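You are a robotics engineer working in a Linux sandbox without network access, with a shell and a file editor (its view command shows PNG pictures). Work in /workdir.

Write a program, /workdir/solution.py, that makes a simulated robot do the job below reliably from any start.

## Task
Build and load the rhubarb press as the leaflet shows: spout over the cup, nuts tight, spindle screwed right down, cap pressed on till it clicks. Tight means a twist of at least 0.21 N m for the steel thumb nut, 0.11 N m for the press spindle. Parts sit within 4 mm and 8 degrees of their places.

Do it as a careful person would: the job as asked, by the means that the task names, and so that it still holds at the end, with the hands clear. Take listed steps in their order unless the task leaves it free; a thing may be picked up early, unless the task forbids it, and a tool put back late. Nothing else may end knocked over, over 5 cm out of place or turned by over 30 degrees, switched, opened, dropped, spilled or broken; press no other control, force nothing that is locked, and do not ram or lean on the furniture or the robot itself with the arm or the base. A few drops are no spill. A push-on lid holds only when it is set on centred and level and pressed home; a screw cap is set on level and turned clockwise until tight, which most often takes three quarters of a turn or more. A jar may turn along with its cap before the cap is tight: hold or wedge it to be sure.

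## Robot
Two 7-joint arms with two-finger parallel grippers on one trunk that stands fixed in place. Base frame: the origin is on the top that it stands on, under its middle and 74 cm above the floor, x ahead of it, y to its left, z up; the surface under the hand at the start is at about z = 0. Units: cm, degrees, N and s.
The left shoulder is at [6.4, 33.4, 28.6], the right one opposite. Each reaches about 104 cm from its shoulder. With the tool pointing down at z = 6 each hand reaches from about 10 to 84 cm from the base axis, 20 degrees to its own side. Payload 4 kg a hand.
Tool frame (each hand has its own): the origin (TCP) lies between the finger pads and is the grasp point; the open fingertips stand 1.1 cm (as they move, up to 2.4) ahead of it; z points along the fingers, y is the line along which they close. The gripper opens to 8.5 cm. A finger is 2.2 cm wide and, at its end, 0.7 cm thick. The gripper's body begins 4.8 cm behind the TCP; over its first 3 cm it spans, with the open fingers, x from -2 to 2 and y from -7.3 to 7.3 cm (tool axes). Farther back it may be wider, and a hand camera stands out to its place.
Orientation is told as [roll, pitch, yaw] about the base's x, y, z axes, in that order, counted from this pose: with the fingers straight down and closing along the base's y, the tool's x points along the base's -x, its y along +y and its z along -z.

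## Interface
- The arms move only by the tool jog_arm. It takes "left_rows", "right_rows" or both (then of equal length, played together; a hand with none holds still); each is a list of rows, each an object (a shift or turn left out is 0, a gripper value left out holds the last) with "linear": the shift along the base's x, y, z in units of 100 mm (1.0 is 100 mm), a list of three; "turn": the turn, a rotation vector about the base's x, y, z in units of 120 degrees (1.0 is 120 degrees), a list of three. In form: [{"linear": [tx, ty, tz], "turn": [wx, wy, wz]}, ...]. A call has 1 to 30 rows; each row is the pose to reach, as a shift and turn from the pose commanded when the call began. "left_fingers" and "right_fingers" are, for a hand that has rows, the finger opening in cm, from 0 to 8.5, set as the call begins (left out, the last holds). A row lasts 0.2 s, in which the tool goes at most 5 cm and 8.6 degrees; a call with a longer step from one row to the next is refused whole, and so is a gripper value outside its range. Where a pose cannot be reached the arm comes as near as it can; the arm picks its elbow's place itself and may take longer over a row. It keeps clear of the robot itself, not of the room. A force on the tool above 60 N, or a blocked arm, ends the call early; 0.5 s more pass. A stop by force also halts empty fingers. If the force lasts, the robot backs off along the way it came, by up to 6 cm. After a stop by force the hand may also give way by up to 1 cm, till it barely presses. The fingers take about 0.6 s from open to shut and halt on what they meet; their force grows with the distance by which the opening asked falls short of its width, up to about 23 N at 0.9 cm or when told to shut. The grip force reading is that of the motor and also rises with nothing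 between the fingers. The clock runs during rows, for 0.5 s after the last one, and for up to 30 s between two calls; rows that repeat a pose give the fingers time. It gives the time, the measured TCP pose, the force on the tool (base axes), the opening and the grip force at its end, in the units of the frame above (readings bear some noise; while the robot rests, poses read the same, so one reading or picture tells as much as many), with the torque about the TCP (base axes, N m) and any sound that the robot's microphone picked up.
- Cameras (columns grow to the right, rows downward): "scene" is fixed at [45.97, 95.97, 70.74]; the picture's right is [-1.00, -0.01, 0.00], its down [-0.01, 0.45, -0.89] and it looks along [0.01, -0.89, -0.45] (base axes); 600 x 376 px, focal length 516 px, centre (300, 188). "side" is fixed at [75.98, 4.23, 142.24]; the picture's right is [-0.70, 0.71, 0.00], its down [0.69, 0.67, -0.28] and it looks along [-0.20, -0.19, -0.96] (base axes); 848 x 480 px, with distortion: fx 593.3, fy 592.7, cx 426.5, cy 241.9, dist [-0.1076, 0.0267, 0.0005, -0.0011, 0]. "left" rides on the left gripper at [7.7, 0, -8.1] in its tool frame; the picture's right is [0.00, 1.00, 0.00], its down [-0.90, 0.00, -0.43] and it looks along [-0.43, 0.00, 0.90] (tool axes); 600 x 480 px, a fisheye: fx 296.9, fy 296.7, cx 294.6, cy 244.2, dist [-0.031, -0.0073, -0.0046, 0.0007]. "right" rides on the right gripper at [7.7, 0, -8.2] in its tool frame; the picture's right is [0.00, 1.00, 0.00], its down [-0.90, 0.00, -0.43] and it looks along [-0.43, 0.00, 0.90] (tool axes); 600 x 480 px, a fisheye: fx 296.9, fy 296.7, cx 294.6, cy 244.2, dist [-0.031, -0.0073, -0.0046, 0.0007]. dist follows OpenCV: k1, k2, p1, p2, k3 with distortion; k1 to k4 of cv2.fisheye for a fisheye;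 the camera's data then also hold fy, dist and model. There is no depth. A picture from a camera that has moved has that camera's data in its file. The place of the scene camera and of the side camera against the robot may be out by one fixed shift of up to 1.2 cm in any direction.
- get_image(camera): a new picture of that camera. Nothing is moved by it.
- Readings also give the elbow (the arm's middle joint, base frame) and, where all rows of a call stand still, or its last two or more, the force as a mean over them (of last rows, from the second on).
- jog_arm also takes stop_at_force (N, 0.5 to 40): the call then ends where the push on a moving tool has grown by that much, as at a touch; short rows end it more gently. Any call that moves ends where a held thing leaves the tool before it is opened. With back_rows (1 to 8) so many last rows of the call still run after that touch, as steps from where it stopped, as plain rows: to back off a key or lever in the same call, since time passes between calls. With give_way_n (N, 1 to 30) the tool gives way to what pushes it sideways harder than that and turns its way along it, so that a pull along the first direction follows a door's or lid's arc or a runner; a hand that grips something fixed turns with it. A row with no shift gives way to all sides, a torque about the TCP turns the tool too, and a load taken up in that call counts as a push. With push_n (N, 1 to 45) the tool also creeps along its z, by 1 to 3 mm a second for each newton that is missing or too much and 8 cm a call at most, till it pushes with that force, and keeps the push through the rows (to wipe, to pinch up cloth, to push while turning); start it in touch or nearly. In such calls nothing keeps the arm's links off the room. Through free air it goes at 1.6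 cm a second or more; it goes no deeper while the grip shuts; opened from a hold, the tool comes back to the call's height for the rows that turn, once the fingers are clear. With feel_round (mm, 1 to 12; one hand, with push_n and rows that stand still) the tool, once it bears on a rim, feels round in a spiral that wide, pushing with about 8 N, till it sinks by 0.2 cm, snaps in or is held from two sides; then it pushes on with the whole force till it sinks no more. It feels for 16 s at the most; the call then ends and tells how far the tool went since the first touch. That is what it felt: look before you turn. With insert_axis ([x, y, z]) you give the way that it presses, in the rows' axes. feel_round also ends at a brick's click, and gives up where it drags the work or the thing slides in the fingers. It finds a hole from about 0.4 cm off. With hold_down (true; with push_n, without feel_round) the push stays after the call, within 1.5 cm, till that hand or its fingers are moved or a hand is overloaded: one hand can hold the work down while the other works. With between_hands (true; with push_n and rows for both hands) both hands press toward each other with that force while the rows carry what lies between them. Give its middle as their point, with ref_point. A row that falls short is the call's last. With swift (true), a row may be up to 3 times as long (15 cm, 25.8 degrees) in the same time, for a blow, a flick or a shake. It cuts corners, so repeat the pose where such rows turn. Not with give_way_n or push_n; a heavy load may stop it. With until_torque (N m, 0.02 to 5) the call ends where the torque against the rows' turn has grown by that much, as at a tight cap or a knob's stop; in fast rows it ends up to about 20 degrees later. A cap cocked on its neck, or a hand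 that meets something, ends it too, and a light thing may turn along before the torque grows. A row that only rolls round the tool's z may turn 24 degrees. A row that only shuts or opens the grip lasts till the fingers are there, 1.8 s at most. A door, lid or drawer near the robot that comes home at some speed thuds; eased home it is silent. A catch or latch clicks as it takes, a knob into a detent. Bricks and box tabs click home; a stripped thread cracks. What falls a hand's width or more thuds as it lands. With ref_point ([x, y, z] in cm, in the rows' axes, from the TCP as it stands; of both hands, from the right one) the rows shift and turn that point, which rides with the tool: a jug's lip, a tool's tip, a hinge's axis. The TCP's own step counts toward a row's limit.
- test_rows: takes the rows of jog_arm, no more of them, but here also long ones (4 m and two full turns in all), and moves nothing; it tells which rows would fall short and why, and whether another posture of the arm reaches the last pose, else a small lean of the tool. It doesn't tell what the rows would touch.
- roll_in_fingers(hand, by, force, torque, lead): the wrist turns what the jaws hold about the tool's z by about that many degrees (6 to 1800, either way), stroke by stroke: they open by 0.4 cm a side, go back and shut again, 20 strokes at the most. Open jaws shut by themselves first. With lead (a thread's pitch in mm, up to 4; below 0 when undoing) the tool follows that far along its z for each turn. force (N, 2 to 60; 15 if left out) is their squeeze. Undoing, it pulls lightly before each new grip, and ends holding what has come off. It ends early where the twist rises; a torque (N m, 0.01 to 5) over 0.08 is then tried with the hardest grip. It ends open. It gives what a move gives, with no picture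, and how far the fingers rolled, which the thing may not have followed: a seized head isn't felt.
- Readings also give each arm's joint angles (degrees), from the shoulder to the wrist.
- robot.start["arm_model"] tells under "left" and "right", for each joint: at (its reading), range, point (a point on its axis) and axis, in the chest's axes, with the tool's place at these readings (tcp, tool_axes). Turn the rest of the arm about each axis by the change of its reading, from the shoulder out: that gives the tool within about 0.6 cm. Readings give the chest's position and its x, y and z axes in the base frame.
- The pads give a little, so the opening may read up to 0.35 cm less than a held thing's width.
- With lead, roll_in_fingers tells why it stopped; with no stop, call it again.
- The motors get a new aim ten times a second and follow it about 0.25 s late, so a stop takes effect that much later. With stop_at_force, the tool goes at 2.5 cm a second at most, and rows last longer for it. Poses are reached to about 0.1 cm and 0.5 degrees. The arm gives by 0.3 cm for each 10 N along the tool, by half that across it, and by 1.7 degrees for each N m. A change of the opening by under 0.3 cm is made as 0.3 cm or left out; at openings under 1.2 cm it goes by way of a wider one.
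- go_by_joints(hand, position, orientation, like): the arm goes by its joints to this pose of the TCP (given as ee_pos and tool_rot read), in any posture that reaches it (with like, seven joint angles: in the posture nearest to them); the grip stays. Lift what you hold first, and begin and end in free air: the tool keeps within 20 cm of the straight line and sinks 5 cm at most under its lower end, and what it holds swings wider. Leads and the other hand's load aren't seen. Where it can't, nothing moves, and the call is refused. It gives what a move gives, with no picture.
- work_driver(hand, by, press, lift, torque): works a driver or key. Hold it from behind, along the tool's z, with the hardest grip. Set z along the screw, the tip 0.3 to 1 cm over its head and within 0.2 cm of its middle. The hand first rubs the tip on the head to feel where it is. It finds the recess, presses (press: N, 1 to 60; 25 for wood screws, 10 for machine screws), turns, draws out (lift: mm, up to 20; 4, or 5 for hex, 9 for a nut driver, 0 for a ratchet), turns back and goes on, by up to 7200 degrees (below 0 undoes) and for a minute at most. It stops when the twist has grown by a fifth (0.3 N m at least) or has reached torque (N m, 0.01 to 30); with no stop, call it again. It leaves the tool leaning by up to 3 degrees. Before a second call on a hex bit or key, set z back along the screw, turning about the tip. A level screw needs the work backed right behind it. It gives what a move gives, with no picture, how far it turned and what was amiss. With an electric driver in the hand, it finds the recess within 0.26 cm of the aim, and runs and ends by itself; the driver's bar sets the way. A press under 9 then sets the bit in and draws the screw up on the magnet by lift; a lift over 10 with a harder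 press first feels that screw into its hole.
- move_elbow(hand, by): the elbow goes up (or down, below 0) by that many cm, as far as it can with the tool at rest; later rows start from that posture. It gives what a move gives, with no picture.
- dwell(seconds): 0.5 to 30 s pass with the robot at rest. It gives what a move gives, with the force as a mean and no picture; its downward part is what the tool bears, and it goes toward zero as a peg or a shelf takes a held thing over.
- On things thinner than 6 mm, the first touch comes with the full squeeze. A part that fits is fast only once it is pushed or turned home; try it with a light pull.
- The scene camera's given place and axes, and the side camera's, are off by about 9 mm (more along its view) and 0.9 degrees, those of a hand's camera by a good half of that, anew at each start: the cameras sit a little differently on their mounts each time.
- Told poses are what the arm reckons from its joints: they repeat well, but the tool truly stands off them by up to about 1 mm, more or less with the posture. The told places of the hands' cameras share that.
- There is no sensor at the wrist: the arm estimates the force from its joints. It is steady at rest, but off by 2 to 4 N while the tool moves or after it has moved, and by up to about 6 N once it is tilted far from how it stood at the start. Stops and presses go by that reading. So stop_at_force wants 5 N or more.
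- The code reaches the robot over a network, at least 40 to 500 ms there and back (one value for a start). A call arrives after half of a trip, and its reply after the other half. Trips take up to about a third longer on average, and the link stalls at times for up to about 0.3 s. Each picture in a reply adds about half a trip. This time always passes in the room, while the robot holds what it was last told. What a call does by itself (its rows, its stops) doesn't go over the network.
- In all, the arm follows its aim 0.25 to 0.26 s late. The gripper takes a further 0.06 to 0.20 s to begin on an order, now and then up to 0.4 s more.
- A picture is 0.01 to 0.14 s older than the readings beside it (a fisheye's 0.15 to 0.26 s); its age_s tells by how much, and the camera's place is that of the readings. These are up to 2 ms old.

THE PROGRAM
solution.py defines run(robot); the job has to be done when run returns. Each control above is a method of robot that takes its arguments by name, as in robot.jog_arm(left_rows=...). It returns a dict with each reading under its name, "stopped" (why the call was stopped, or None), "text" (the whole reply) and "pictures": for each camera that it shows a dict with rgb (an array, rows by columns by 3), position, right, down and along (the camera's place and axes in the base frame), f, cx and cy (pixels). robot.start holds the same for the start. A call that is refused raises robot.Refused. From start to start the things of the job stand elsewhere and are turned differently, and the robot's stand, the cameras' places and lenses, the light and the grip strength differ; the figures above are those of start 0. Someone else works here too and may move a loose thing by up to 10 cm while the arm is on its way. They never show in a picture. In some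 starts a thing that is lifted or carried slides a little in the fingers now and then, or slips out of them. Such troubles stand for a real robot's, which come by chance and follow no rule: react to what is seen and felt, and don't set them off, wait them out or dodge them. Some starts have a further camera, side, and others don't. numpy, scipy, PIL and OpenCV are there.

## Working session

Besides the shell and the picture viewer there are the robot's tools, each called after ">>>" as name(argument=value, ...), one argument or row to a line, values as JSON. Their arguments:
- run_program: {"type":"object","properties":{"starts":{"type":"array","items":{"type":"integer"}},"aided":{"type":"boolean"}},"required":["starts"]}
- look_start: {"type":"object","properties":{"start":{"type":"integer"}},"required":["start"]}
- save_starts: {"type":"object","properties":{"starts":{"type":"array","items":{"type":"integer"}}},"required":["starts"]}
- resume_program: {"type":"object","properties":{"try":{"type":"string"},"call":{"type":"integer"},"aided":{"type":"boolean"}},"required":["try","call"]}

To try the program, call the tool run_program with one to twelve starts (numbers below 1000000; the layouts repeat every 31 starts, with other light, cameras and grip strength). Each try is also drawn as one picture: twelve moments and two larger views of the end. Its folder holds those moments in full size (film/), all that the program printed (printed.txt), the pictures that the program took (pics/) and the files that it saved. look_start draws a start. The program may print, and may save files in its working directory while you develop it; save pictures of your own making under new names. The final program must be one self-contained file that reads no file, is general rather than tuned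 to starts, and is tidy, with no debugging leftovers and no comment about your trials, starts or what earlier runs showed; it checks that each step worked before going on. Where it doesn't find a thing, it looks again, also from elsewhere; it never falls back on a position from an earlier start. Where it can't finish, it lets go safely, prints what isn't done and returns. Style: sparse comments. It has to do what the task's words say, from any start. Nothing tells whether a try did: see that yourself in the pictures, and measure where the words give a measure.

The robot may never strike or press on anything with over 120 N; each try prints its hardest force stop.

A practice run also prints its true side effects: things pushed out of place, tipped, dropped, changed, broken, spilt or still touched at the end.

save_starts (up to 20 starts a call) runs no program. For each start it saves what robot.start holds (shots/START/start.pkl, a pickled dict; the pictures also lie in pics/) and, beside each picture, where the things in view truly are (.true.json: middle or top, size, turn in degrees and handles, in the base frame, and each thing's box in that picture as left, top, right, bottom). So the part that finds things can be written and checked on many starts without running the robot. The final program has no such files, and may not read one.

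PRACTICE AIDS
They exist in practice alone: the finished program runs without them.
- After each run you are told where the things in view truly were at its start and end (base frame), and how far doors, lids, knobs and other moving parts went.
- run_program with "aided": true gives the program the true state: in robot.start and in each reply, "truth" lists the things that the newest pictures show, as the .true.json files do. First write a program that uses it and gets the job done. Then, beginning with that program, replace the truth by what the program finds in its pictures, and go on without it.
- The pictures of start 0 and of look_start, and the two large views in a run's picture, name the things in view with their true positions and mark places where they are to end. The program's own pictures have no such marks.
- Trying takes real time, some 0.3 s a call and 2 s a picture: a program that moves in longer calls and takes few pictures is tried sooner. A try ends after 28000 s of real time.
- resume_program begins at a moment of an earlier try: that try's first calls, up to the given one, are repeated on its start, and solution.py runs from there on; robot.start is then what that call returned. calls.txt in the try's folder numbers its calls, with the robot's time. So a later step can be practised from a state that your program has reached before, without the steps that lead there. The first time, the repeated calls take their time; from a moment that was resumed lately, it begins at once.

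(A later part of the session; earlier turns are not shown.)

```bash
cd /workdir; python3 -c "
import json,pickle
for s in range(31):
    d=pickle.load(open(f'shots/{s}/start.pkl','rb'))
    th={}
    allt=[]
    for c in d['pictures']:
        for t in json.load(open(f'shots/{s}/pics/000_{c}.true.json'))['things']:
            k=(t['name'],tuple(t['centre']))
            if k not in th: th[k]=t
    print('---',s,list(d['pictures']),d['left_ee_pos'],d['right_ee_pos'],d['chest position'], d['pictures']['scene']['position'], d['pictures'].get('side',{}).get('position'))
    print('; '.join(f\"{t['name'].split()[-1]} {t['centre'][0]},{t['centre'][1]},{t['centre'][2]} y{t['yaw']:.0f} t{t['tilt']}\" for t in sorted(th.values(),key=lambda t:t['name'])))
" | cut -c1-900 | head -70
```

```text
--- 0 ['scene', 'right', 'left', 'side'] [45.72, -5.06, 36.88] [43.25, -45.39, 35.22] [0.0, -0.01, 28.57] [45.97 95.97 70.74] [ 75.98   4.23 142.24]
disc 63.4,-65.4,0.5 y34 t0; cup 55.0,-15.1,1.8 y80 t0; pan 68.7,-35.0,1.1 y-137 t0; strainer 38.6,0.1,1.3 y140 t0; base 46.7,-28.9,9.2 y135 t0; basket 81.2,-41.6,2.9 y146 t0; beam 19.4,2.7,0.9 y26 t0; handle 20.8,-26.4,0.7 y-55 t0; plate 51.6,-50.0,1.4 y-123 t0; spindle 40.4,-12.4,1.4 y99 t77; leaflet 28.1,-53.8,13.3 y135 t0; bag 61.4,-44.9,0.9 y146 t0; bag 34.0,-38.9,0.9 y35 t0; cap 34.7,5.6,0.9 y128 t0; nut 31.0,-16.7,0.8 y-29 t0; nut 29.1,-23.1,0.8 y-8 t0
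--- 1 ['scene', 'right', 'left', 'side'] [45.68, -5.37, 36.92] [44.06, -50.44, 35.85] [-0.0, 0.0, 28.57] [132.89 -81.6   44.67] [ 80.77 -14.19 112.88]
disc 61.5,-61.3,0.5 y-111 t0; cup 61.4,-17.8,1.8 y128 t0; pan 79.0,-42.1,1.1 y143 t0; strainer 44.7,-11.0,1.3 y29 t0; base 54.1,-35.7,9.2 y135 t0; basket 95.1,-50.0,2.9 y-171 t0; beam 19.1,-5.8,0.9 y106 t0; handle 38.3,-38.9,0.7 y-59 t0; plate 66.9,-27.7,1.4 y-136 t0; spindle 54.7,-13.2,1.4 y67 t77; leaflet 24.5,-55.1,13.3 y134 t0; bag 67.3,-50.3,0.9 y17 t0; bag 48.7,-55.7,0.9 y89 t0; cap 39.1,-6.7,0.9 y-85 t0; nut 48.8,-20.6,0.8 y-98 t0; nut 41.6,-21.4,0.8 y117 t0
--- 2 ['scene', 'right', 'left', 'side'] [45.92, -1.55, 36.89] [42.32, -44.2, 27.95] [0.01, 0.0, 28.59] [153.03 -40.01  44.44] [ 97.69 -19.81 108.23]
disc 73.8,-77.9,0.5 y-11 t0; cup 54.7,-13.8,1.8 y-40 t0; pan 78.1,-44.0,1.1 y-26 t0; strainer 25.3,-0.8,1.3 y128 t0; base 55.9,-35.4,9.2 y137 t0; basket 93.7,-49.8,2.9 y-172 t0; beam 24.9,-16.2,0.9 y-137 t0; handle 36.3,-29.7,0.7 y154 t0; plate 60.1,-66.2,1.4 y149 t0; spindle 40.3,-7.7,1.4 y125 t77; leaflet 31.9,-49.5,13.3 y134 t0; bag 65.1,-49.4,0.9 y127 t0; bag 69.8,-59.7,0.9 y126 t0; cap 35.4,0.2,0.9 y60 t0; nut 43.3,-19.4,0.8 y-35 t0; nut 43.5,-28.0,0.8 y131 t0
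--- 3 ['scene', 'right', 'left', 'side'] [45.86, -3.32, 36.89] [42.41, -46.15, 28.06] [-0.04, -0.06, 28.57] [44.27 73.9  40.41] [ 84.51 -11.33 113.89]
disc 69.9,-58.4,0.5 y-180 t0; cup 64.6,-9.8,1.8 y62 t0; pan 83.9,-38.5,1.1 y133 t0; strainer 51.5,4.7,1.3 y12 t0; base 61.1,-28.7,9.2 y135 t0; basket 98.7,-43.8,2.9 y-151 t0; beam 18.6,-5.1,0.9 y-55 t0; handle 36.9,-14.7,0.7 y-51 t0; plate 59.8,-48.8,1.4 y43 t0; spindle 41.9,-8.4,4.2 y165 t0; leaflet 33.4,-50.4,13.3 y143 t0; bag 51.5,-41.6,0.9 y37 t0; bag 76.9,-22.4,0.9 y-172 t0; cap 45.2,1.0,0.9 y79 t0; nut 54.9,-12.1,0.8 y82 t0; nut 41.6,-27.6,0.8 y149 t0
--- 4 ['scene', 'right', 'left', 'side'] [41.39, 62.65, 29.87] [37.3, 4.78, 26.28] [0.0, 0.01, 28.58] [ 66.19 134.39  34.96] [ 71.97  33.54 107.57]
disc 72.4,53.5,0.5 y57 t0; cup 21.1,39.4,1.8 y98 t0; pan 54.8,62.8,1.1 y-61 t0; strainer 26.6,55.2,1.3 y-120 t0; base 42.8,47.0,9.2 y-135 t0; basket 59.3,84.1,2.9 y-35 t0; beam 17.0,12.7,0.9 y-91 t0; handle 38.2,19.0,0.7 y33 t0; plate 70.6,73.2,1.4 y155 t0; spindle 28.1,30.2,1.5 y75 t94; bag 61.4,44.1,0.9 y-10 t0; bag 43.1,71.4,0.9 y109 t0; cap 14.8,29.9,0.9 y29 t0; holder 29.2,25.2,2.3 y-115 t0; nut 30.7,36.4,0.8 y-103 t0; nut 34.5,31.9,0.8 y-45 t0
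--- 5 ['scene', 'right', 'left', 'side'] [45.69, -5.14, 36.27] [46.14, -53.59, 26.7] [0.02, 0.0, 28.59] [20.5  52.01 35.96] [ 62.73 -30.52 111.66]
disc 77.7,-66.9,0.5 y134 t0; cup 47.4,-11.6,1.8 y33 t0; pan 66.7,-52.0,1.1 y137 t0; strainer 58.2,-17.4,1.3 y-10 t0; base 54.1,-35.7,9.2 y135 t0; basket 82.9,-47.0,2.9 y111 t0; beam 20.4,-14.3,0.9 y129 t0; handle 27.6,-33.6,0.7 y-48 t0; plate 57.8,-70.2,1.4 y103 t0; spindle 43.0,-19.9,1.4 y121 t77; leaflet 27.7,-59.5,13.3 y127 t0; bag 45.2,-51.4,0.9 y-108 t0; bag 52.5,-58.6,0.9 y-21 t0; cap 37.6,-2.4,0.9 y34 t0; nut 36.5,-23.5,0.8 y49 t0; nut 41.1,-44.5,0.8 y-73 t0
--- 6 ['scene', 'right', 'left', 'side'] [54.28, -1.62, 28.42] [41.41, -62.85, 31.49] [0.01, 0.02, 28.58] [31.14 71.21 35.54] [ 74.6  -22.67 109.22]
disc 71.2,-56.3,0.5 y104 t0; cup 47.6,-6.7,1.8 y63 t0; pan 67.8,-36.3,1.1 y142 t0; strainer 55.4,-15.4,1.3 y-74 t0; base 45.3,-28.3,9.2 y134 t0; basket 83.3,-41.0,2.9 y-127 t0; beam 20.4,8.7,0.9 y148 t0; handle 18.3,-11.5,0.7 y156 t0; plate 62.3,-65.6,1.4 y-51 t0; spindle 37.6,-0.3,1.4 y112 t77; leaflet 28.4,-58.8,13.3 y139 t0; bag 36.7,-40.0,0.9 y-140 t0; bag 58.1,-47.4,0.9 y17 t0; cap 36.2,9.4,0.9 y-118 t0; nut 41.9,-10.8,0.8 y-48 t0; nut 28.4,-20.7,0.8 y-51 t0
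--- 7 ['scene', 'right', 'left', 'side'] [54.31, -0.59, 28.86] [39.65, -42.26, 33.96] [-0.01, -0.01, 28.58] [131.63 -67.43  57.27] [ 67.99 -14.07 114.  ]
disc 67.2,-55.3,0.5 y44 t0; cup 53.6,-15.1,1.8 y-62 t0; pan 67.3,-33.5,1.1 y-134 t0; strainer 23.4,7.0,1.3 y-108 t0; base 42.0,-37.4,9.2 y-55 t0; basket 90.9,-48.0,2.9 y116 t0; beam 15.3,-8.4,0.9 y-165 t0; handle 20.5,-30.3,0.7 y136 t0; plate 58.9,-60.7,1.4 y-160 t0; spindle 36.7,-2.3,1.4 y-173 t78; bag 80.8,-40.6,0.9 y46 t0; bag 60.7,-44.7,0.9 y-26 t0; cap 27.0,-2.1,0.9 y14 t0; holder 37.5,-6.2,2.3 y135 t0; nut 45.0,-12.5,0.8 y-89 t0; nut 34.2,-23.5,0.8 y155 t0
--- 8 ['scene', 'right', 'left', 'side'] [46.03, -0.91, 36.23] [40.14, -48.2, 27.92] [0.01, 0.01, 28.57] [16.8  61.49 34.2 ] [ 71.98 -26.07 110.51]
disc 37.1,-41.8,0.5 y-27 t0; cup 52.8,-11.4,1.8 y18 t0; pan 67.9,-34.8,1.1 y138 t0; strainer 37.8,-1.9,1.3 y28 t0; base 48.4,-28.9,9.2 y137 t0; basket 69.1,-59.9,2.9 y49 t0; beam 12.4,-15.5,0.9 y150 t0; handle 25.8,-0.4,0.7 y51 t0; plate 53.7,-57.4,1.4 y-9 t0; spindle 32.2,-8.6,1.4 y49 t77; leaflet 26.4,-59.1,13.3 y129 t0; bag 62.6,-18.9,0.9 y-76 t0; bag 62.3,-50.1,0.9 y-57 t0; cap 46.4,-7.9,0.9 y80 t0; nut 41.8,-14.7,0.8 y127 t0; nut 34.8,-19.3,0.8 y156 t0
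--- 9 ['scene', 'right', 'left', 'side'] [45.77, -4.13, 37.0] [41.43, -47.05, 36.09] [0.01, -0.02, 28.58] [48.01 59.67 56.43] [ 53.98 -19.78 114.47]
disc 62.6,-51.7,0.5 y120 t0; cup 52.0,-14.5,1.8 y135 t0; pan 74.9,-41.1,1.1 y134 t0; strainer 46.0,-4.0,1.3 y175 t0; base 58.7,-30.4,9.2 y31 t0; basket 84.5,-54.7,2.9 y137 t0; beam 17.3,-9.8,0.9 y20 t0; handle 43.8,-49.6,0.7 y-59 t0; plate 56.0,-59.0,1.4 y23 t0; spindle 40.1,-11.8,1.4 y-49 t77; leaflet 26.6,-56.9,13.3 y135 t0; bag 70.5,-57.5,0.9 y-151 t0; bag 61.3,-70.0,0.9 y64 t0; cap 28.2,-1.3,0.9 y168 t0; nut 44.1,-23.2,0.8 y154 t0; nut 39.6,-26.9,0.8 y-22 t0
--- 10 ['scene', 'right', 'left', 'side'] [54.32, -1.8, 28.71] [36.8, -50.79, 36.52] [-0.0, 0.02, 28.57] [175.09 -63.25  56.9 ] [ 72.16 -14.91 114.26]
disc 67.4,-51.7,0.5 y-117 t0; cup 50.6,-14.7,1.8 y-145 t0; pan 77.0,-41.9,1.1 y116 t0; strainer 58.8,-19.6,1.3 y138 t0; base 54.1,-35.7,9.2 y135 t0; basket 93.4,-50.1,2.9 y-23 t0; beam 17.6,-5.7,0.9 y-37 t0; handle 30.0,-43.7,0.7 y141 t0; plate 57.3,-58.1,1.4 y162 t0; spindle 29.4,-29.9,1.4 y-151 t77; leaflet 32.6,-65.6,13.3 y136 t0; bag 73.7,-60.9,0.9 y119 t0; bag 50.1,-52.2,0.9 y139 t0; cap 43.3,-9.6,0.9 y175 t0; nut 45.7,-19.5,0.8 y-60 t0; nut 39.0,-27.3,0.8 y-90 t0
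--- 11 ['scene', 'right', 'left', 'side'] [45.44, -6.78, 36.93] [44.53, -49.16, 28.64] [0.01, 0.01, 28.59] [ 62.47 102.    47.47] [ 78.63 -18.37 109.17]
disc 35.7,-41.2,0.5 y177 t0; cup 45.2,-5.0,1.8 y-128 t0; pan 68.7,-34.4,1.1 y133 t0; strainer 25.4,10.5,1.3 y-92 t0; base 50.2,-26.2,9.2 y38 t0; basket 76.6,-47.4,2.9 y150 t0; beam 9.8,-7.7,0.9 y-161 t0; handle 23.1,-16.0,0.7 y168 t0; plate 51.5,-51.0,1.4 y-166 t0; spindle 31.6,-3.2,1.4 y107 t77; leaflet 27.3,-60.1,13.3 y124 t0; bag 59.0,-42.6,0.9 y148 t0; bag 65.5,-64.1,0.9 y140 t0; cap 40.0,3.9,0.9 y-165 t0; nut 39.4,-9.1,0.8 y-160 t0; nut 34.0,-17.6,0.8 y-5 t0
--- 12 ['scene', 'right', 'left', 'side'] [46.0, -0.88, 36.91] [6.43, -80.21, 27.88] [-0.0, 0.01, 28.59] [72.32 40.12 44.89] [ 47.61 -60.33 115.65]
disc 18.8,-94.0,0.5 y173 t0; cup 47.1,-36.3,1.8 y135 t0; pan 43.9,-73.2,1.1 y-70 t0; strainer 14.9,-20.8,1.3 y98 t0; base 33.0,-53.5,9.2 y90 t0; basket 49.9,-92.7,2.9 y68 t0; beam 39.1,-6.8,0.9 y115 t0; handle 17.2,-65.0,0.7 y133 t0; plate 16.9,-79.6,1.4 y-30 t0; spindle 30.9,-26.0,1.4 y92 t77; leaflet 0.3,-62.1,13.3 y88 t0; bag 16.9,-45.5,0.9 y-59 t0; bag 27.4,-74.9,0.9 y72 t0; cap 37.7,-37.1,0.9 y27 t0; nut 46.4,-49.8,0.8 y149 t0; nut 20.0,-29.4,0.8 y7 t0
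--- 13 ['scene', 'right', 'left', 'side'] [45.72, -5.46, 36.95] [42.38, -62.19, 29.19] [0.0, 0.0, 28.56] [141.52 -26.83  48.5 ] [ 72.83 -19.69 107.2 ]
disc 68.7,-53.1,0.5 y-83 t0; cup 62.8,-22.6,1.8 y-106 t0; pan 77.5,-39.4,1.1 y-139 t0; strainer 24.1,-6.4,1.3 y-78 t0; base 54.1,-35.7,9.2 y135 t0; basket 90.6,-51.1,2.9 y136 t0; beam 29.7,-28.5,0.9 y144 t0; handle 34.6,-8.8,0.7 y-138 t0; plate 46.6,-52.0,1.4 y-74 t0; spindle 42.8,-11.0,4.2 y153 t0; leaflet 26.4,-60.6,13.3 y138 t0; bag 54.8,-65.7,0.9 y123 t0; bag 67.4,-64.7,0.9 y26 t0; cap 44.6,-0.8,0.9 y-29 t0; nut 45.5,-23.7,0.8 y-143 t0; nut 38.9,-23.7,0.8 y44 t0
--- 14 ['scene', 'right', 'left', 'side'] [46.86, 56.09, 29.56] [37.6, 0.94, 26.21] [-0.0, -0.01, 28.59] [ 84.43 128.77  40.62] [ 48.58  18.33 109.65]
disc 66.6,73.4,0.5 y156 t0; cup 16.4,40.0,1.8 y34 t0; pan 49.0,65.4,1.1 y-143 t0; strainer 25.7,54.6,1.3 y-90 t0; base 41.0,46.3,9.2 y-48 t0; basket 55.7,79.2,2.9 y-94 t0; beam 24.8,8.8,0.9 y-60 t0; handle 23.0,22.6,0.7 y-42 t0; plate 69.9,49.7,1.4 y-48 t0; spindle 25.8,38.6,4.2 y-136 t0; leaflet 62.7,16.0,13.3 y-148 t0; bag 81.1,58.8,0.9 y171 t0; bag 58.0,52.1,0.9 y111 t0; cap 22.5,34.1,0.9 y-80 t0; nut 31.5,26.6,0.8 y85 t0; nut 47.3,28.6,0.8 y-33 t0
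--- 15 ['scene', 'right', 'left', 'side'] [45.25, -8.21, 33.18] [6.19, -67.65, 32.69] [0.01, 0.02, 28.58] [92.46 13.82 52.19] [ 42.46 -71.07 115.23]
disc 17.2,-82.4,0.5 y-18 t0; cup 52.7,-55.9,1.8 y-70 t0; pan 43.3,-87.4,1.1 y156 t0; strainer 22.6,-37.4,1.3 y115 t0; base 35.3,-64.1,9.2 y-11 t0; basket 48.0,-103.8,2.9 y-172 t0; beam 17.9,-23.3,0.9 y171 t0; handle 19.3,-70.6,0.7 y-82 t0; plate 14.4,-96.1,1.4 y32 t0; spindle 43.7,-45.5,1.4 y-29 t77; leaflet -2.3,-63.1,13.3 y97 t0; bag 30.5,-89.9,0.9 y75 t0; bag 32.0,-101.9,0.9 y25 t0; cap 35.1,-28.1,0.9 y-38 t0; nut 24.8,-47.5,0.8 y20 t0; nut 34.0,-49.6,0.8 y98 t0
--- 16 ['scene', 'right', 'left', 'side'] [45.32, -8.04, 36.86] [40.78, -63.31, 28.11] [-0.0, -0.0, 28.58] [132.62 -71.58  56.11] [ 59.52  -4.53 110.93]
disc 78.8,-58.4,0.5 y68 t0; cup 58.4,-17.0,1.8 y45 t0; pan 75.3,-41.0,1.1 y137 t0; strainer 12.5,-13.5,1.3 y92 t0; base 53.9,-34.7,9.2 y138 t0; basket 91.5,-51.5,2.9 y146 t0; beam 28.9,0.2,0.9 y40 t0; handle 50.5,-10.0,0.7 y165 t0; plate 42.0,-47.5,1.4 y175 t0; spindle 42.9,-17.3,1.4 y-82 t77; leaflet 33.2,-63.3,13.3 y137 t0; bag 68.0,-71.4,0.9 y84 t0; bag 58.4,-57.5,0.9 y39 t0; cap 39.3,1.3,0.9 y-113 t0; nut 34.2,-23.6,0.8 y136 t0; nut 35.0,-32.3,0.8 y50 t0
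--- 17 ['scene', 'right', 'left', 'side'] [54.37, -0.53, 29.08] [45.64, -47.29, 33.38] [0.01, 0.02, 28.59] [138.04 -61.48  51.8 ] [ 67.43 -18.97 112.56]
disc 72.8,-74.1,0.5 y49 t0; cup 56.5,-18.3,1.8 y151 t0; pan 76.0,-41.1,1.1 y137 t0; strainer 17.5,-34.1,1.3 y65 t0; base 51.8,-36.8,9.2 y-46 t0; basket 81.4,-55.9,2.9 y136 t0; beam 24.7,-7.9,0.9 y135 t0; handle 33.0,-30.7,0.7 y-55 t0; plate 61.0,-64.7,1.4 y96 t0; spindle 45.9,-15.4,4.2 y145 t0; leaflet 36.4,-64.5,13.3 y136 t0; bag 67.6,-30.5,0.9 y-21 t0; bag 56.8,-53.4,0.9 y48 t0; cap 38.7,3.2,0.9 y7 t0; nut 43.0,-21.5,0.8 y125 t0; nut 34.9,-41.6,0.8 y-177 t0
--- 18 ['scene', 'right', 'left', 'side'] [53.54, -9.16, 28.25] [41.71, -46.82, 36.7] [0.01, -0.01, 28.58] [130.6  -68.29  49.17] [ 60.29 -17.61 110.6 ]
disc 78.4,-58.9,0.5 y54 t0; cup 60.1,-16.9,1.8 y-133 t0; pan 69.7,-46.8,1.1 y128 t0; strainer 27.8,3.1,1.3 y-113 t0; base 51.5,-33.5,9.2 y142 t0; basket 86.6,-51.0,2.9 y-27 t0; beam 17.9,-14.4,0.9 y170 t0; handle 22.5,-38.5,0.7 y-4 t0; plate 45.8,-50.3,1.4 y-42 t0; spindle 36.4,-11.5,1.4 y168 t77; bag 57.2,-54.6,0.9 y157 t0; bag 64.5,-67.4,0.9 y-129 t0; cap 34.9,-2.1,0.9 y79 t0; holder 37.5,-16.3,2.3 y135 t0; nut 52.4,-9.2,0.8 y-51 t0; nut 44.9,-12.7,0.8 y-149 t0
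--- 19 ['scene', 'right', 'left', 'side'] [45.85, -2.86, 37.0] [45.58, -61.23, 26.37] [0.01, 0.0, 28.6] [140.55 -53.59  38.38] [ 77.27 -13.65 109.63]
disc 68.4,-64.6,0.5 y134 t0; cup 57.1,-9.6,1.8 y-90 t0; pan 67.8,-35.0,1.1 y134 t0; strainer 42.2,3.6,1.3 y-48 t0; base 45.9,-27.6,9.2 y-36 t0; basket 75.9,-48.4,2.9 y143 t0; beam 11.9,-16.9,0.9 y21 t0; handle 23.1,-30.5,0.7 y-32 t0; plate 56.3,-55.1,1.4 y-9 t0; spindle 45.3,-5.2,1.4 y-73 t77; leaflet 24.0,-56.9,13.3 y146 t0; bag 55.4,-41.6,0.9 y133 t0; bag 35.4,-40.3,0.9 y-120 t0; cap 23.1,-2.6,0.9 y-164 t0; nut 37.2,-11.9,0.8 y3 t0; nut 27.9,-19.0,0.8 y155 t0
--- 20 ['scene', 'right', 'left', 'side'] [45.12, -8.43, 30.92] [40.35, -48.01, 36.89] [0.0, 0.01, 28.58] [28.62 53.03 42.64] [ 83.23 -30.35 107.39]
disc 72.5,-72.9,0.5 y132 t0; cup 55.5,-14.0,1.8 y-130 t0; pan 74.5,-42.2,1.1 y133 t0; strainer 61.9,-20.5,1.3 y34 t0; base 54.1,-35.7,9.2 y135 t0; basket 86.0,-52.5,2.9 y136 t0; beam 29.6,-10.9,0.9 y-129 t0; handle 23.3,-27.7,0.7 y40 t0; plate 55.8,-56.9,1.4 y-62 t0; spindle 42.3,-19.8,1.4 y43 t77; bag 64.9,-52.3,0.9 y-146 t0; bag 63.0,-67.5,0.9 y-121 t0; cap 29.4,0.9,0.9 y-137 t0; holder 37.5,-16.2,2.3 y135 t0; nut 46.8,-22.9,0.8 y66 t0; nut 40.1,-42.5,0.8 y116 t0
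--- 21 ['scene', 'right', 'left', 'side'] [45.88, -3.54, 36.67] [33.06, -47.7, 36.93] [0.02, 0.01, 28.58] [138.42 -52.39  51.93] [ 72.67 -24.81 108.44]
disc 65.0,-73.0,0.5 y-166 t0; cup 51.4,-16.1,1.8 y139 t0; pan 74.8,-42.4,1.1 y137 t0; strainer 45.1,-20.9,1.3 y137 t0; base 46.9,-42.2,9.2 y-36 t0; basket 85.9,-49.3,2.9 y-131 t0; beam 25.1,-17.8,0.9 y-137 t0; handle 28.6,-27.5,0.7 y-37 t0; plate 59.0,-55.5,1.4 y177 t0; spindle 39.1,-12.2,1.4 y-27 t77; leaflet 26.9,-54.4,13.3 y135 t0; bag 58.6,-29.9,0.9 y92 t0; bag 75.1,-58.3,0.9 y141 t0; cap 28.4,-4.1,0.9 y26 t0; nut 53.3,-23.5,0.8 y149 t0; nut 40.1,-28.4,0.8 y126 t0
--- 22 ['scene', 'right', 'left', 'side'] [45.76, -4.43, 36.91] [36.89, -50.7, 35.05] [-0.03, -0.01, 28.59] [139.78 -49.84  47.04] [ 62.45 -15.71 111.31]
disc 74.9,-64.1,0.5 y-140 t0; cup 55.5,-14.5,1.8 y97 t0; pan 77.0,-41.7,1.1 y137 t0; strainer 32.5,-28.7,1.3 y-175 t0; base 52.2,-35.0,9.2 y136 t0; basket 82.3,-55.7,2.9 y111 t0; beam 19.0,-12.6,0.9 y138 t0; handle 37.2,-42.2,0.7 y112 t0; plate 57.1,-55.1,1.4 y113 t0; spindle 41.0,-8.7,1.4 y-5 t77; leaflet 28.7,-60.9,13.3 y142 t0; bag 46.0,-52.4,0.9 y-145 t0; bag 68.5,-50.6,0.9 y50 t0; cap 31.6,-10.1,0.9 y109 t0; nut 45.0,-17.5,0.8 y-180 t0; nut 42.5,-22.9,0.8 y148 t0
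--- 23 ['scene', 'right', 'left', 'side'] [45.71, -4.94, 36.85] [6.18, -67.64, 34.47] [-0.01, -0.01, 28.6] [  94.81 -123.59   47.53] [ 68.86 -60.61 144.92]
disc 27.3,-85.8,0.5 y107 t0; cup 48.3,-59.3,1.8 y-92 t0; pan 45.7,-82.9,1.1 y78 t0; strainer 50.4,-69.7,1.3 y-91 t0; base 33.5,-62.1,9.2 y94 t0; basket 38.5,-97.3,2.9 y1 t0; beam 39.1,-21.3,0.9 y-130 t0; handle 21.6,-45.5,0.7 y-159 t0; plate 16.9,-73.9,1.4 y-173 t0; spindle 24.0,-31.4,1.4 y141 t77; leaflet -0.5,-61.3,13.3 y93 t0; bag 16.5,-64.1,0.9 y-66 t0; bag 21.1,-94.7,0.9 y-160 t0; cap 48.5,-34.7,0.9 y-81 t0; nut 40.6,-45.3,0.8 y-11 t0; nut 33.7,-43.6,0.8 y79 t0
--- 24 ['scene', 'right', 'left', 'side'] [45.44, -6.93, 37.0] [34.56, -52.29, 36.96] [0.01, 0.0, 28.61] [  71.97 -109.49   55.3 ] [ 56.52 -30.15 109.18]
disc 23.5,-75.6,0.5 y-23 t0; cup 35.9,-27.0,1.8 y-27 t0; pan 33.0,-62.9,1.1 y91 t0; strainer 36.3,-13.4,1.3 y-41 t0; base 22.5,-42.2,9.2 y-178 t0; basket 39.5,-76.4,2.9 y-79 t0; beam 17.1,3.0,0.9 y-110 t0; handle 7.7,-13.6,0.7 y91 t0; plate 10.7,-60.8,1.4 y-82 t0; spindle 26.7,-16.2,4.2 y95 t0; bag 6.7,-51.6,0.9 y156 t0; bag 38.6,-45.9,0.9 y-138 t0; cap 24.9,1.5,0.9 y-172 t0; nut 24.6,-24.1,0.8 y-121 t0; nut 17.5,-19.4,0.8 y-117 t0; tart 59.8,3.5,1.9 y0 t0
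--- 25 ['scene', 'right', 'left', 'side'] [46.0, -1.29, 36.28] [43.86, -60.13, 31.99] [0.01, 0.01, 28.57] [123.28 -65.72  43.03] [ 60.   -12.23 107.87]
disc 63.8,-58.3,0.5 y62 t0; cup 42.9,-8.5,1.8 y141 t0; pan 68.0,-34.7,1.1 y133 t0; strainer 40.3,3.1,1.3 y-163 t0; base 50.9,-24.4,9.2 y57 t0; basket 78.7,-42.1,2.9 y139 t0; beam 17.0,-4.5,0.9 y-110 t0; handle 26.6,-28.9,0.7 y109 t0; plate 47.3,-52.5,1.4 y76 t0; spindle 32.6,-6.5,4.2 y114 t0; leaflet 32.4,-62.6,13.3 y139 t0; bag 58.4,-47.9,0.9 y-133 t0; bag 37.4,-43.0,0.9 y11 t0; cap 34.5,8.9,0.9 y47 t0; nut 34.1,-16.8,0.8 y123 t0; nut 30.4,-21.9,0.8 y141 t0
--- 26 ['scene', 'right', 'left', 'side'] [54.3, -2.37, 30.11] [40.52, -55.39, 35.25] [-0.0, 0.03, 28.59] [51.8  61.52 42.32] [ 90.08 -24.3  103.23]
disc 73.0,-61.3,0.5 y164 t0; cup 52.7,-13.3,1.8 y108 t0; pan 75.8,-43.5,1.1 y137 t0; strainer 63.1,-22.8,1.3 y-75 t0; base 54.1,-35.7,9.2 y135 t0; basket 87.8,-50.0,2.9 y143 t0; beam 31.7,1.9,0.9 y-45 t0; handle 23.5,-19.9,0.7 y-36 t0; plate 57.5,-58.7,1.4 y38 t0; spindle 44.0,-8.7,1.4 y45 t77; leaflet 30.9,-61.6,13.3 y131 t0; bag 67.7,-54.2,0.9 y-137 t0; bag 64.0,-70.3,0.9 y-33 t0; cap 43.6,1.8,0.9 y107 t0; nut 44.5,-23.7,0.8 y127 t0; nut 33.8,-38.9,0.8 y-145 t0
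--- 27 ['scene', 'right', 'left', 'side'] [53.54, -8.98, 27.83] [44.65, -48.49, 37.0] [0.0, 0.01, 28.58] [179.23 -32.82  66.39] [ 80.79 -16.27 111.35]
disc 72.1,-74.6,0.5 y51 t0; cup 59.7,-18.2,1.8 y-97 t0; pan 77.4,-43.4,1.1 y141 t0; strainer 30.3,0.6,1.3 y-95 t0; base 51.2,-37.1,9.2 y42 t0; basket 90.7,-49.6,2.9 y135 t0; beam 25.0,-9.3,0.9 y144 t0; handle 18.9,-23.5,0.7 y-55 t0; plate 58.5,-56.3,1.4 y-40 t0; spindle 40.3,-12.7,1.4 y98 t77; bag 65.5,-50.1,0.9 y164 t0; bag 67.6,-62.1,0.9 y14 t0; cap 45.5,-1.1,0.9 y120 t0; holder 37.5,-16.3,2.3 y135 t0; nut 49.4,-15.6,0.8 y131 t0; nut 41.9,-25.8,0.8 y65 t0
--- 28 ['scene', 'right', 'left', 'side'] [54.37, -1.4, 28.6] [40.84, -63.19, 28.02] [-0.0, -0.01, 28.58] [33.2  71.6  33.66] [ 85.35 -31.3  109.92]
disc 75.7,-51.1,0.5 y-140 t0; cup 43.2,-7.1,1.8 y-134 t0; pan 69.9,-34.8,1.1 y117 t0; strainer 61.1,-22.7,1.3 y86 t0; base 44.3,-33.4,9.2 y44 t0; basket 85.5,-41.8,2.9 y-100 t0; beam 6.2,-17.0,0.9 y-31 t0; handle 28.4,-20.9,0.7 y-135 t0; plate 53.5,-58.0,1.4 y-30 t0; spindle 26.2,-4.4,1.4 y137 t77; leaflet 24.1,-56.4,13.3 y139 t0; bag 66.7,-59.5,0.9 y129 t0; bag 59.5,-43.3,0.9 y-31 t0; cap 29.7,2.8,0.9 y153 t0; nut 41.3,-14.4,0.8 y22 t0; nut 20.4,-18.3,0.8 y-157 t0
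--- 29 ['scene', 'right', 'left', 'side'] [45.89, -3.05, 37.0] [50.93, -56.02, 26.92] [0.0, -0.0, 28.6] [39.5  52.72 52.01] [ 88.75 -12.35 137.67]
disc 73.9,-52.2,0.5 y-116 t0; cup 57.6,-17.8,1.8 y61 t0; pan 70.0,-31.1,1.1 y89 t0; strainer 48.3,-0.9,1.3 y-127 t0; base 44.8,-39.6,9.2 y-131 t0; basket 85.5,-47.6,2.9 y158 t0; beam 23.7,-17.2,0.9 y115 t0; handle 33.7,0.7,0.7 y114 t0; plate 53.8,-55.4,1.4 y28 t0; spindle 43.3,-12.3,1.4 y41 t77; leaflet 33.5,-65.9,13.3 y122 t0; bag 62.3,-49.9,0.9 y111 t0; bag 68.7,-61.6,0.9 y64 t0; cap 38.4,6.3,0.9 y-154 t0; nut 41.7,-23.1,0.8 y-36 t0; nut 33.6,-26.8,0.8 y-130 t0
--- 30 ['scene', 'right', 'left', 'side'] [45.85, -3.3, 36.72] [43.59, -42.18, 33.55] [-0.04, -0.02, 28.58] [43.11 67.05 38.63] [ 92.06 -18.68 107.65]
disc 74.0,-51.2,0.5 y179 t0; cup 63.0,-7.6,1.8 y-141 t0; pan 80.8,-35.4,1.1 y137 t0; strainer 50.2,-1.4,1.3 y-141 t0; base 62.6,-28.5,9.2 y133 t0; basket 95.7,-41.3,2.9 y-35 t0; beam 26.0,-3.4,0.9 y-122 t0; handle 39.2,-28.6,0.7 y42 t0; plate 44.6,-34.8,1.4 y46 t0; spindle 34.6,-11.8,1.4 y123 t77; leaflet 37.6,-52.3,13.3 y134 t0; bag 53.2,-42.8,0.9 y-151 t0; bag 83.8,-56.2,0.9 y-153 t0; cap 48.7,7.6,0.9 y14 t0; nut 55.4,-12.1,0.8 y160 t0; nut 48.3,-16.7,0.8 y-96 t0
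```

```bash
cd /workdir; python3 -c "
from PIL import Image
ims=[Image.open(f'shots/{s}/pics/000_side.png') for s in range(1,7)]
W=Image.new('RGB',(848*2,480*3))
for i,im in enumerate(ims): W.paste(im,((i%2)*848,(i//2)*480))
W.save('pics/m1.png')
"
```

```text
(no output)
```

View /workdir/pics/m1.png

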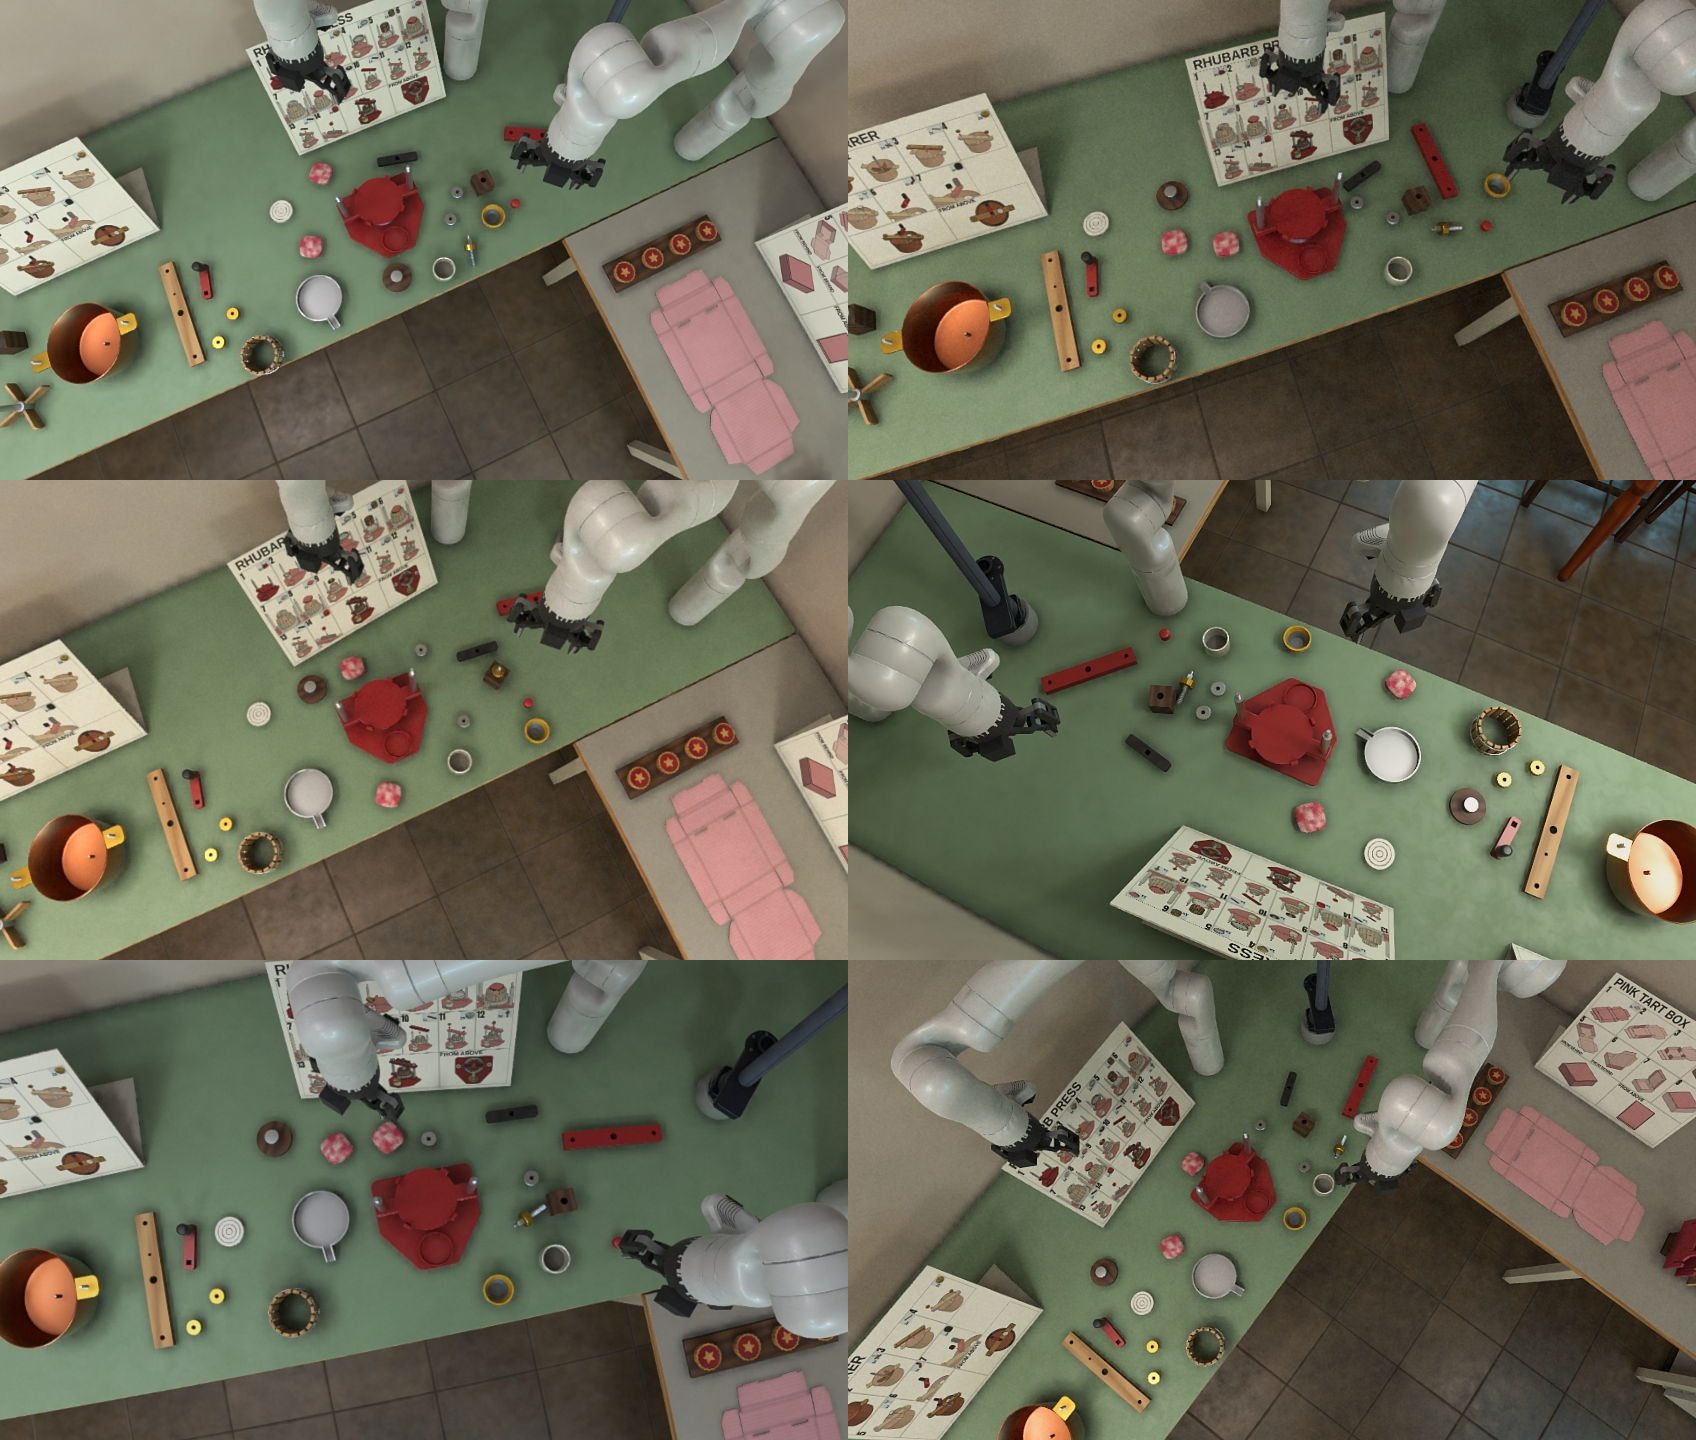

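```bash
mkdir -p /workdir/dev && cd /workdir && cat > dev/base0.py <<'EOF'
import numpy as np, cv2, pickle, time
from scipy.spatial.transform import Rotation as Rot
R0=np.diag([-1.,1,-1])
def rpy2R(r): return Rot.from_euler('xyz',r,degrees=True).as_matrix()@R0
def R2rpy(R): return Rot.from_matrix(R@R0).as_euler('xyz',degrees=True)
CAMP=np.array([7.7,0,-8.15]); CAMR=np.array([[0,1,0],[-.9027,0,-.4304],[-.4304,0,.9027]]).T
def unit(v): v=np.array(v,float); return v/np.linalg.norm(v)
def campose(pos,look,right):
    a=unit(np.array(look)-pos); r=unit(right-a*np.dot(right,a)); d=np.cross(a,r)
    R=np.stack([r,d,a],1)@CAMR.T
    return np.array(pos)-R@CAMP,R
class Bot:
    def __init__(s,robot): s.r=robot; s.last=robot.start
    def pose(s,h): return np.array(s.last[h+'_ee_pos']),rpy2R(s.last[h+'_tool_rot'])
    def move(s,h,p,R=None,step=4.,**kw):
        p0,R0_=s.pose(h)
        if R is None: R=R0_
        d=np.array(p)-p0; w=Rot.from_matrix(R@R0_.T).as_rotvec(degrees=True)
        n=int(max(1,np.ceil(np.linalg.norm(d)/step),np.ceil(np.linalg.norm(w)/8)))
        rows=[{'linear':list(d*(i+1)/n/10),'turn':list(w*(i+1)/n/120)} for i in range(n)]
        s.last=s.r.jog_arm(**{h+'_rows':rows},**kw); return s.last
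    def joints(s,h,p,R,**kw):
        s.last=s.r.go_by_joints(hand=h,position=list(map(float,p)),orientation=list(map(float,R2rpy(R))),**kw); return s.last
    def pic(s,c): return s.r.get_image(camera=c)
EOF
cat dev/base0.py > solution.py; cat >> solution.py <<'EOF'
def run(robot):
    b=Bot(robot)
    c=np.array([28.1,-53.8,0]); n=unit([1,1,0]); t=unit([-1,1,0])
    r=b.move('left',[40,25,37]); print(r['text']); print(r.keys(), r['pictures'].keys())
    first=True
    for hgt,off in [(20,0),(21,-13),(21,0),(21,13),(9,13),(9,0),(9,-13)]:
        look=c+n*(9.65-13.4*hgt/26.5)+[0,0,hgt]+t*off
        dist=32 if first else 19
        el=np.radians(35 if hgt>15 else 48)
        pos=look+dist*(n*np.cos(el)+np.array([0,0,np.sin(el)]))
        p,R=campose(pos,look,t)
        p,R=campose(pos,look,-t) if False else (p,R)
        print(p,R2rpy(R))
        try:
            if first:
                b.move('right',[50,-40,42])
                r=b.joints('right',p,R)
            else: r=b.move('right',p,R)
            print(r['text'])
        except robot.Refused as e: print('refused',e)
        first=False
        r=b.pic('right'); print(r['text'])
EOF
```

```text
(no output)
```

>>> run_program(
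  starts=[0],
  aided=true,
)

```text
start 0: the program ran to its end; ended at 17 s after 16 calls; force stops 1, the hardest at 60 N; side effects: pr base is still touched; picture: runs/003_start0/film.png
truly, at the start (base frame, cm): press base middle [46.7, -28.9, 9.2], turned 135.0 degrees; juice cup middle [55.0, -15.1, 1.8], turned 80.0 degrees; juice strainer middle [38.6, 0.1, 1.3], turned 140.0 degrees; juice pan middle [68.7, -35.0, 1.1], turned -137.0 degrees; press basket middle [81.2, -41.6, 2.9], turned 146.0 degrees; rhubarb pulp bag middle [61.4, -44.9, 0.9], turned 146.0 degrees; drain disc middle [63.4, -65.4, 0.5], turned 34.0 degrees; rhubarb pulp bag middle [34.0, -38.9, 0.9], turned 35.0 degrees; press plate middle [51.6, -50.0, 1.4], turned -123.0 degrees; press beam middle [19.4, 2.7, 0.9], turned 26.0 degrees; press handle middle [20.8, -26.4, 0.7], turned -55.0 degrees; steel thumb nut middle [31.0, -16.7, 0.8], turned -29.0 degrees; steel thumb nut middle [29.1, -23.1, 0.8], turned -8.0 degrees; press spindle middle [40.4, -12.4, 1.4], turned 99.0 degrees; spindle cap middle [34.7, 5.6, 0.9], turned 128.0 degrees; rhubarb press leaflet middle [28.1, -53.8, 13.3], turned 135.0 degrees
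truly, at the end (base frame, cm): press base middle [52.3, -34.5, 12.7], turned 139.0 degrees; juice cup middle [55.0, -15.1, 1.8], turned 80.0 degrees; juice strainer middle [38.6, 0.1, 1.3], turned 140.0 degrees; juice pan middle [68.7, -35.0, 1.1], turned -137.0 degrees; press basket middle [81.2, -41.6, 2.9], turned 146.0 degrees; rhubarb pulp bag middle [61.4, -44.9, 0.9], turned 146.0 degrees; drain disc middle [63.4, -65.4, 0.5], turned 34.0 degrees; rhubarb pulp bag middle [33.9, -39.3, 0.9], turned 34.0 degrees; press plate middle [51.6, -50.0, 1.4], turned -123.0 degrees; press beam middle [19.4, 2.7, 0.9], turned 26.0 degrees; press handle middle [20.8, -26.4, 0.7], turned -55.0 degrees; steel thumb nut middle [31.0, -16.7, 0.8], turned -29.0 degrees; steel thumb nut middle [29.1, -23.1, 0.8], turned -8.0 degrees; press spindle middle [40.4, -12.4, 1.4], turned 99.0 degrees; spindle cap middle [34.7, 5.6, 0.9], turned 128.0 degrees; rhubarb press leaflet middle [28.1, -53.8, 13.3], turned 135.0 degrees
p_force: 0.0
left_joint angles: [17.7, 4.7, 5.1, 89.9, -0.4, 85.3, 167.4]
left_elbow: [9.49, 32.4, 70.5]
right_ee_pos: [27.41, -35.8, 13.26]
right_tool_rot: [-1.2, 58.3, 43.8]
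right_contact_force: [-11.6, -8.0, 12.8]
right_torque: [1.36, -1.43, 0.16]
right_finger_gap: 8.51
right_grasp_force: 0.0
right_joint angles: [66.5, 84.1, 88.2, 111.7, -26.8, 87.8, -93.9]
right_elbow: [23.79, 5.0, 32.3]
right joints allow a turn about the tool's z of: [110.0, -360.0]
chest position: [-0.01, -0.01, 28.57]
chest axes: [[1.0, 0.0, 0.0004], [0.0, 1.0, -0.0001], [-0.0004, 0.0001, 1.0]]
taken
[ 37.45562975 -44.44437025  12.88575333] [1.59027734e-14 6.74914256e+01 4.50000000e+01]
clock: 15.0
left_ee_pos: [40.08, 24.86, 37.0]
left_tool_rot: [0.0, 0.0, 0.1]
left_contact_force: [-0.1, -1.1, -0.4]
left_torque: [0.2, -0.13, -0.1]
left_finger_gap: 8.51
left_grasp_force: 0.0
left_joint angles: [17.8, 4.9, 5.0, 89.7, -0.4, 85.4, 167.2]
left_elbow: [9.6, 32.41, 70.49]
right_ee_pos: [27.89, -36.0, 13.27]
right_tool_rot: [-1.7, 57.0, 45.0]
right_contact_force: [0.8, 3.5, 0.2]
right_torque: [-0.12, 0.19, 0.25]
right_finger_gap: 8.51
right_grasp_force: 0.1
right_joint angles: [67.1, 83.3, 88.6, 112.4, -27.1, 86.2, -93.2]
right_elbow: [23.39, 5.1, 32.92]
right joints allow a turn about the tool's z of: [120.0, -360.0]
chest position: [0.0, -0.01, 28.57]
chest axes: [[1.0, 0.0, 0.0], [0.0, 1.0, 0.0], [0.0, 0.0, 1.0]]
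stops so far: 1, the hardest at 60 N
stopped in row 2 (right hand): the force on the tool passed its limit at 60 N (the readings are from after the stop); the commanded pose is now the measured one
taken
[ 46.64801791 -53.63675841  12.88575333] [1.59027734e-14 6.74914256e+01 4.50000000e+01]
clock: 17.1
left_ee_pos: [40.08, 24.86, 37.01]
left_tool_rot: [0.0, -0.1, 0.0]
left_contact_force: [0.2, -1.5, -0.3]
left_torque: [0.24, -0.08, -0.08]
left_finger_gap: 8.51
left_grasp_force: 0.1
left_joint angles: [17.8, 4.9, 5.0, 89.7, -0.4, 85.4, 167.2]
left_elbow: [9.6, 32.41, 70.49]
right_ee_pos: [46.48, -53.33, 13.13]
right_tool_rot: [-3.2, 67.1, 45.9]
right_contact_force: [-11.3, 17.9, 8.0]
right_torque: [0.0, -1.37, 2.92]
right_finger_gap: 8.51
right_grasp_force: 0.0
right_joint angles: [33.5, 90.6, 86.9, 75.4, -22.5, 87.6, -93.7]
right_elbow: [41.68, -10.71, 27.5]
right joints allow a turn about the tool's z of: [100.0, -330.0]
chest position: [0.0, -0.01, 28.57]
chest axes: [[1.0, 0.0, 0.0002], [0.0, 1.0, -0.0002], [-0.0002, 0.0002, 1.0]]
stops so far: 1, the hardest at 60 N
taken
```

```bash
cd /workdir; ls runs/003_start0 runs/003_start0/pics; cat runs/003_start0/calls.txt | cut -c1-200; head -40 runs/003_start0/printed.txt
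```

```text
runs/003_start0:
calls.txt
film
film.png
pics
printed.txt
solution.py

runs/003_start0/pics:
000_left.json
000_left.png
000_right.json
000_right.png
000_scene.json
000_scene.png
000_side.json
000_side.png
005_right.json
005_right.png
007_right.json
007_right.png
009_right.json
009_right.png
011_right.json
011_right.png
014_right.json
014_right.png
016_right.json
016_right.png
018_right.json
018_right.png
1 2.9 s jog_arm
2 4.1 s jog_arm
3 8.0 s go_by_joints
4 8.0 s get_image
5 9.8 s jog_arm
6 9.8 s get_image
7 11.3 s jog_arm
8 11.4 s get_image
9 12.8 s jog_arm
10 12.8 s get_image
11 14.0 s jog_arm
12 14.1 s get_image
13 15.0 s jog_arm
14 15.1 s get_image
15 17.1 s jog_arm
16 17.1 s get_image
clock: 2.9
left_ee_pos: [39.95, 24.94, 37.01]
left_tool_rot: [0.0, 0.0, 0.1]
left_contact_force: [-1.2, -1.1, -0.1]
left_torque: [0.29, -0.21, -0.1]
left_finger_gap: 8.51
left_grasp_force: 0.0
left_joint angles: [17.7, 4.8, 5.1, 89.9, -0.4, 85.3, 167.3]
left_elbow: [9.5, 32.39, 70.52]
right_ee_pos: [43.24, -45.39, 35.21]
right_tool_rot: [0.0, -0.1, 0.1]
right_contact_force: [-0.4, -0.2, 0.1]
right_torque: [-0.01, -0.12, 0.01]
right_finger_gap: 8.51
right_grasp_force: 0.1
right_joint angles: [31.1, 17.5, 68.1, 87.4, -16.3, 85.9, -142.8]
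right_elbow: [17.81, -26.99, 68.51]
left joints allow a turn about the tool's z of: [10.0, -340.0]
chest position: [0.0, -0.01, 28.57]
chest axes: [[1.0, 0.0, 0.0], [0.0, 1.0, 0.0], [0.0, 0.0, 1.0]]
dict_keys(['stopped', 'text', 'clock', 'left_ee_pos', 'left_tool_rot', 'left_contact_force', 'left_torque', 'left_finger_gap', 'left_grasp_force', 'left_joint angles', 'left_elbow', 'right_ee_pos', 'right_tool_rot', 'right_contact_force', 'right_torque', 'right_finger_gap', 'right_grasp_force', 'right_joint angles', 'right_elbow', "left joints allow a turn about the tool's z of", 'chest position', 'chest axes', 'truth', 'pictures']) dict_keys([])
[ 41.52319022 -40.37680978  29.41339799] [7.31527577e-14 8.04914256e+01 4.50000000e+01]
clock: 8.0
left_ee_pos: [39.96, 24.94, 37.01]
left_tool_rot: [0.0, 0.0, 0.1]
left_contact_force: [-1.2, -1.1, 0.1]
left_torque: [0.29, -0.21, -0.1]
left_finger_gap: 8.51
left_grasp_force: 0.2
left_joint angles: [17.7, 4.8, 5.1, 89.9, -0.4, 85.3, 167.3]
left_elbow: [9.5, 32.39, 70.52]
right_ee_pos: [41.49, -40.36, 29.42]
right_tool_rot: [-0.4, 80.5, 44.7]
right_contact_force: [0.7, 3.4, 0.6]
right_torque: [0.08, -0.02, 0.19]
right_finger_gap: 8.51
right_grasp_force: 0.1
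right_joint angles: [46.6, 83.6, 93.3, 75.6, -3.2, 106.1, -87.8]
right_elbow: [35.71, -3.41, 32.59]
chest position: [0.0, -0.01, 28.57]
```

```bash
cd /workdir; cat > dev/mont.py <<'EOF'
import sys,cv2,numpy as np
# mont.py out cols scale files...
out,cols,sc=sys.argv[1],int(sys.argv[2]),float(sys.argv[3])
ims=[cv2.resize(cv2.imread(f),None,fx=sc,fy=sc,interpolation=cv2.INTER_CUBIC if sc>1 else cv2.INTER_AREA) for f in sys.argv[4:]]
h=max(i.shape[0] for i in ims); w=max(i.shape[1] for i in ims)
W=np.zeros((h*((len(ims)+cols-1)//cols),w*cols,3),np.uint8)
for k,i in enumerate(ims): W[k//cols*h:k//cols*h+i.shape[0],k%cols*w:k%cols*w+i.shape[1]]=i
cv2.imwrite(out,W)
EOF
P=runs/003_start0/pics; python3 dev/mont.py pics/m1.png 2 1.5 $P/005_right.png $P/007_right.png $P/009_right.png $P/011_right.png;  python3 dev/mont.py pics/m2.png 2 1.5 $P/014_right.png $P/016_right.png $P/018_right.png
```

```text
(no output)
```

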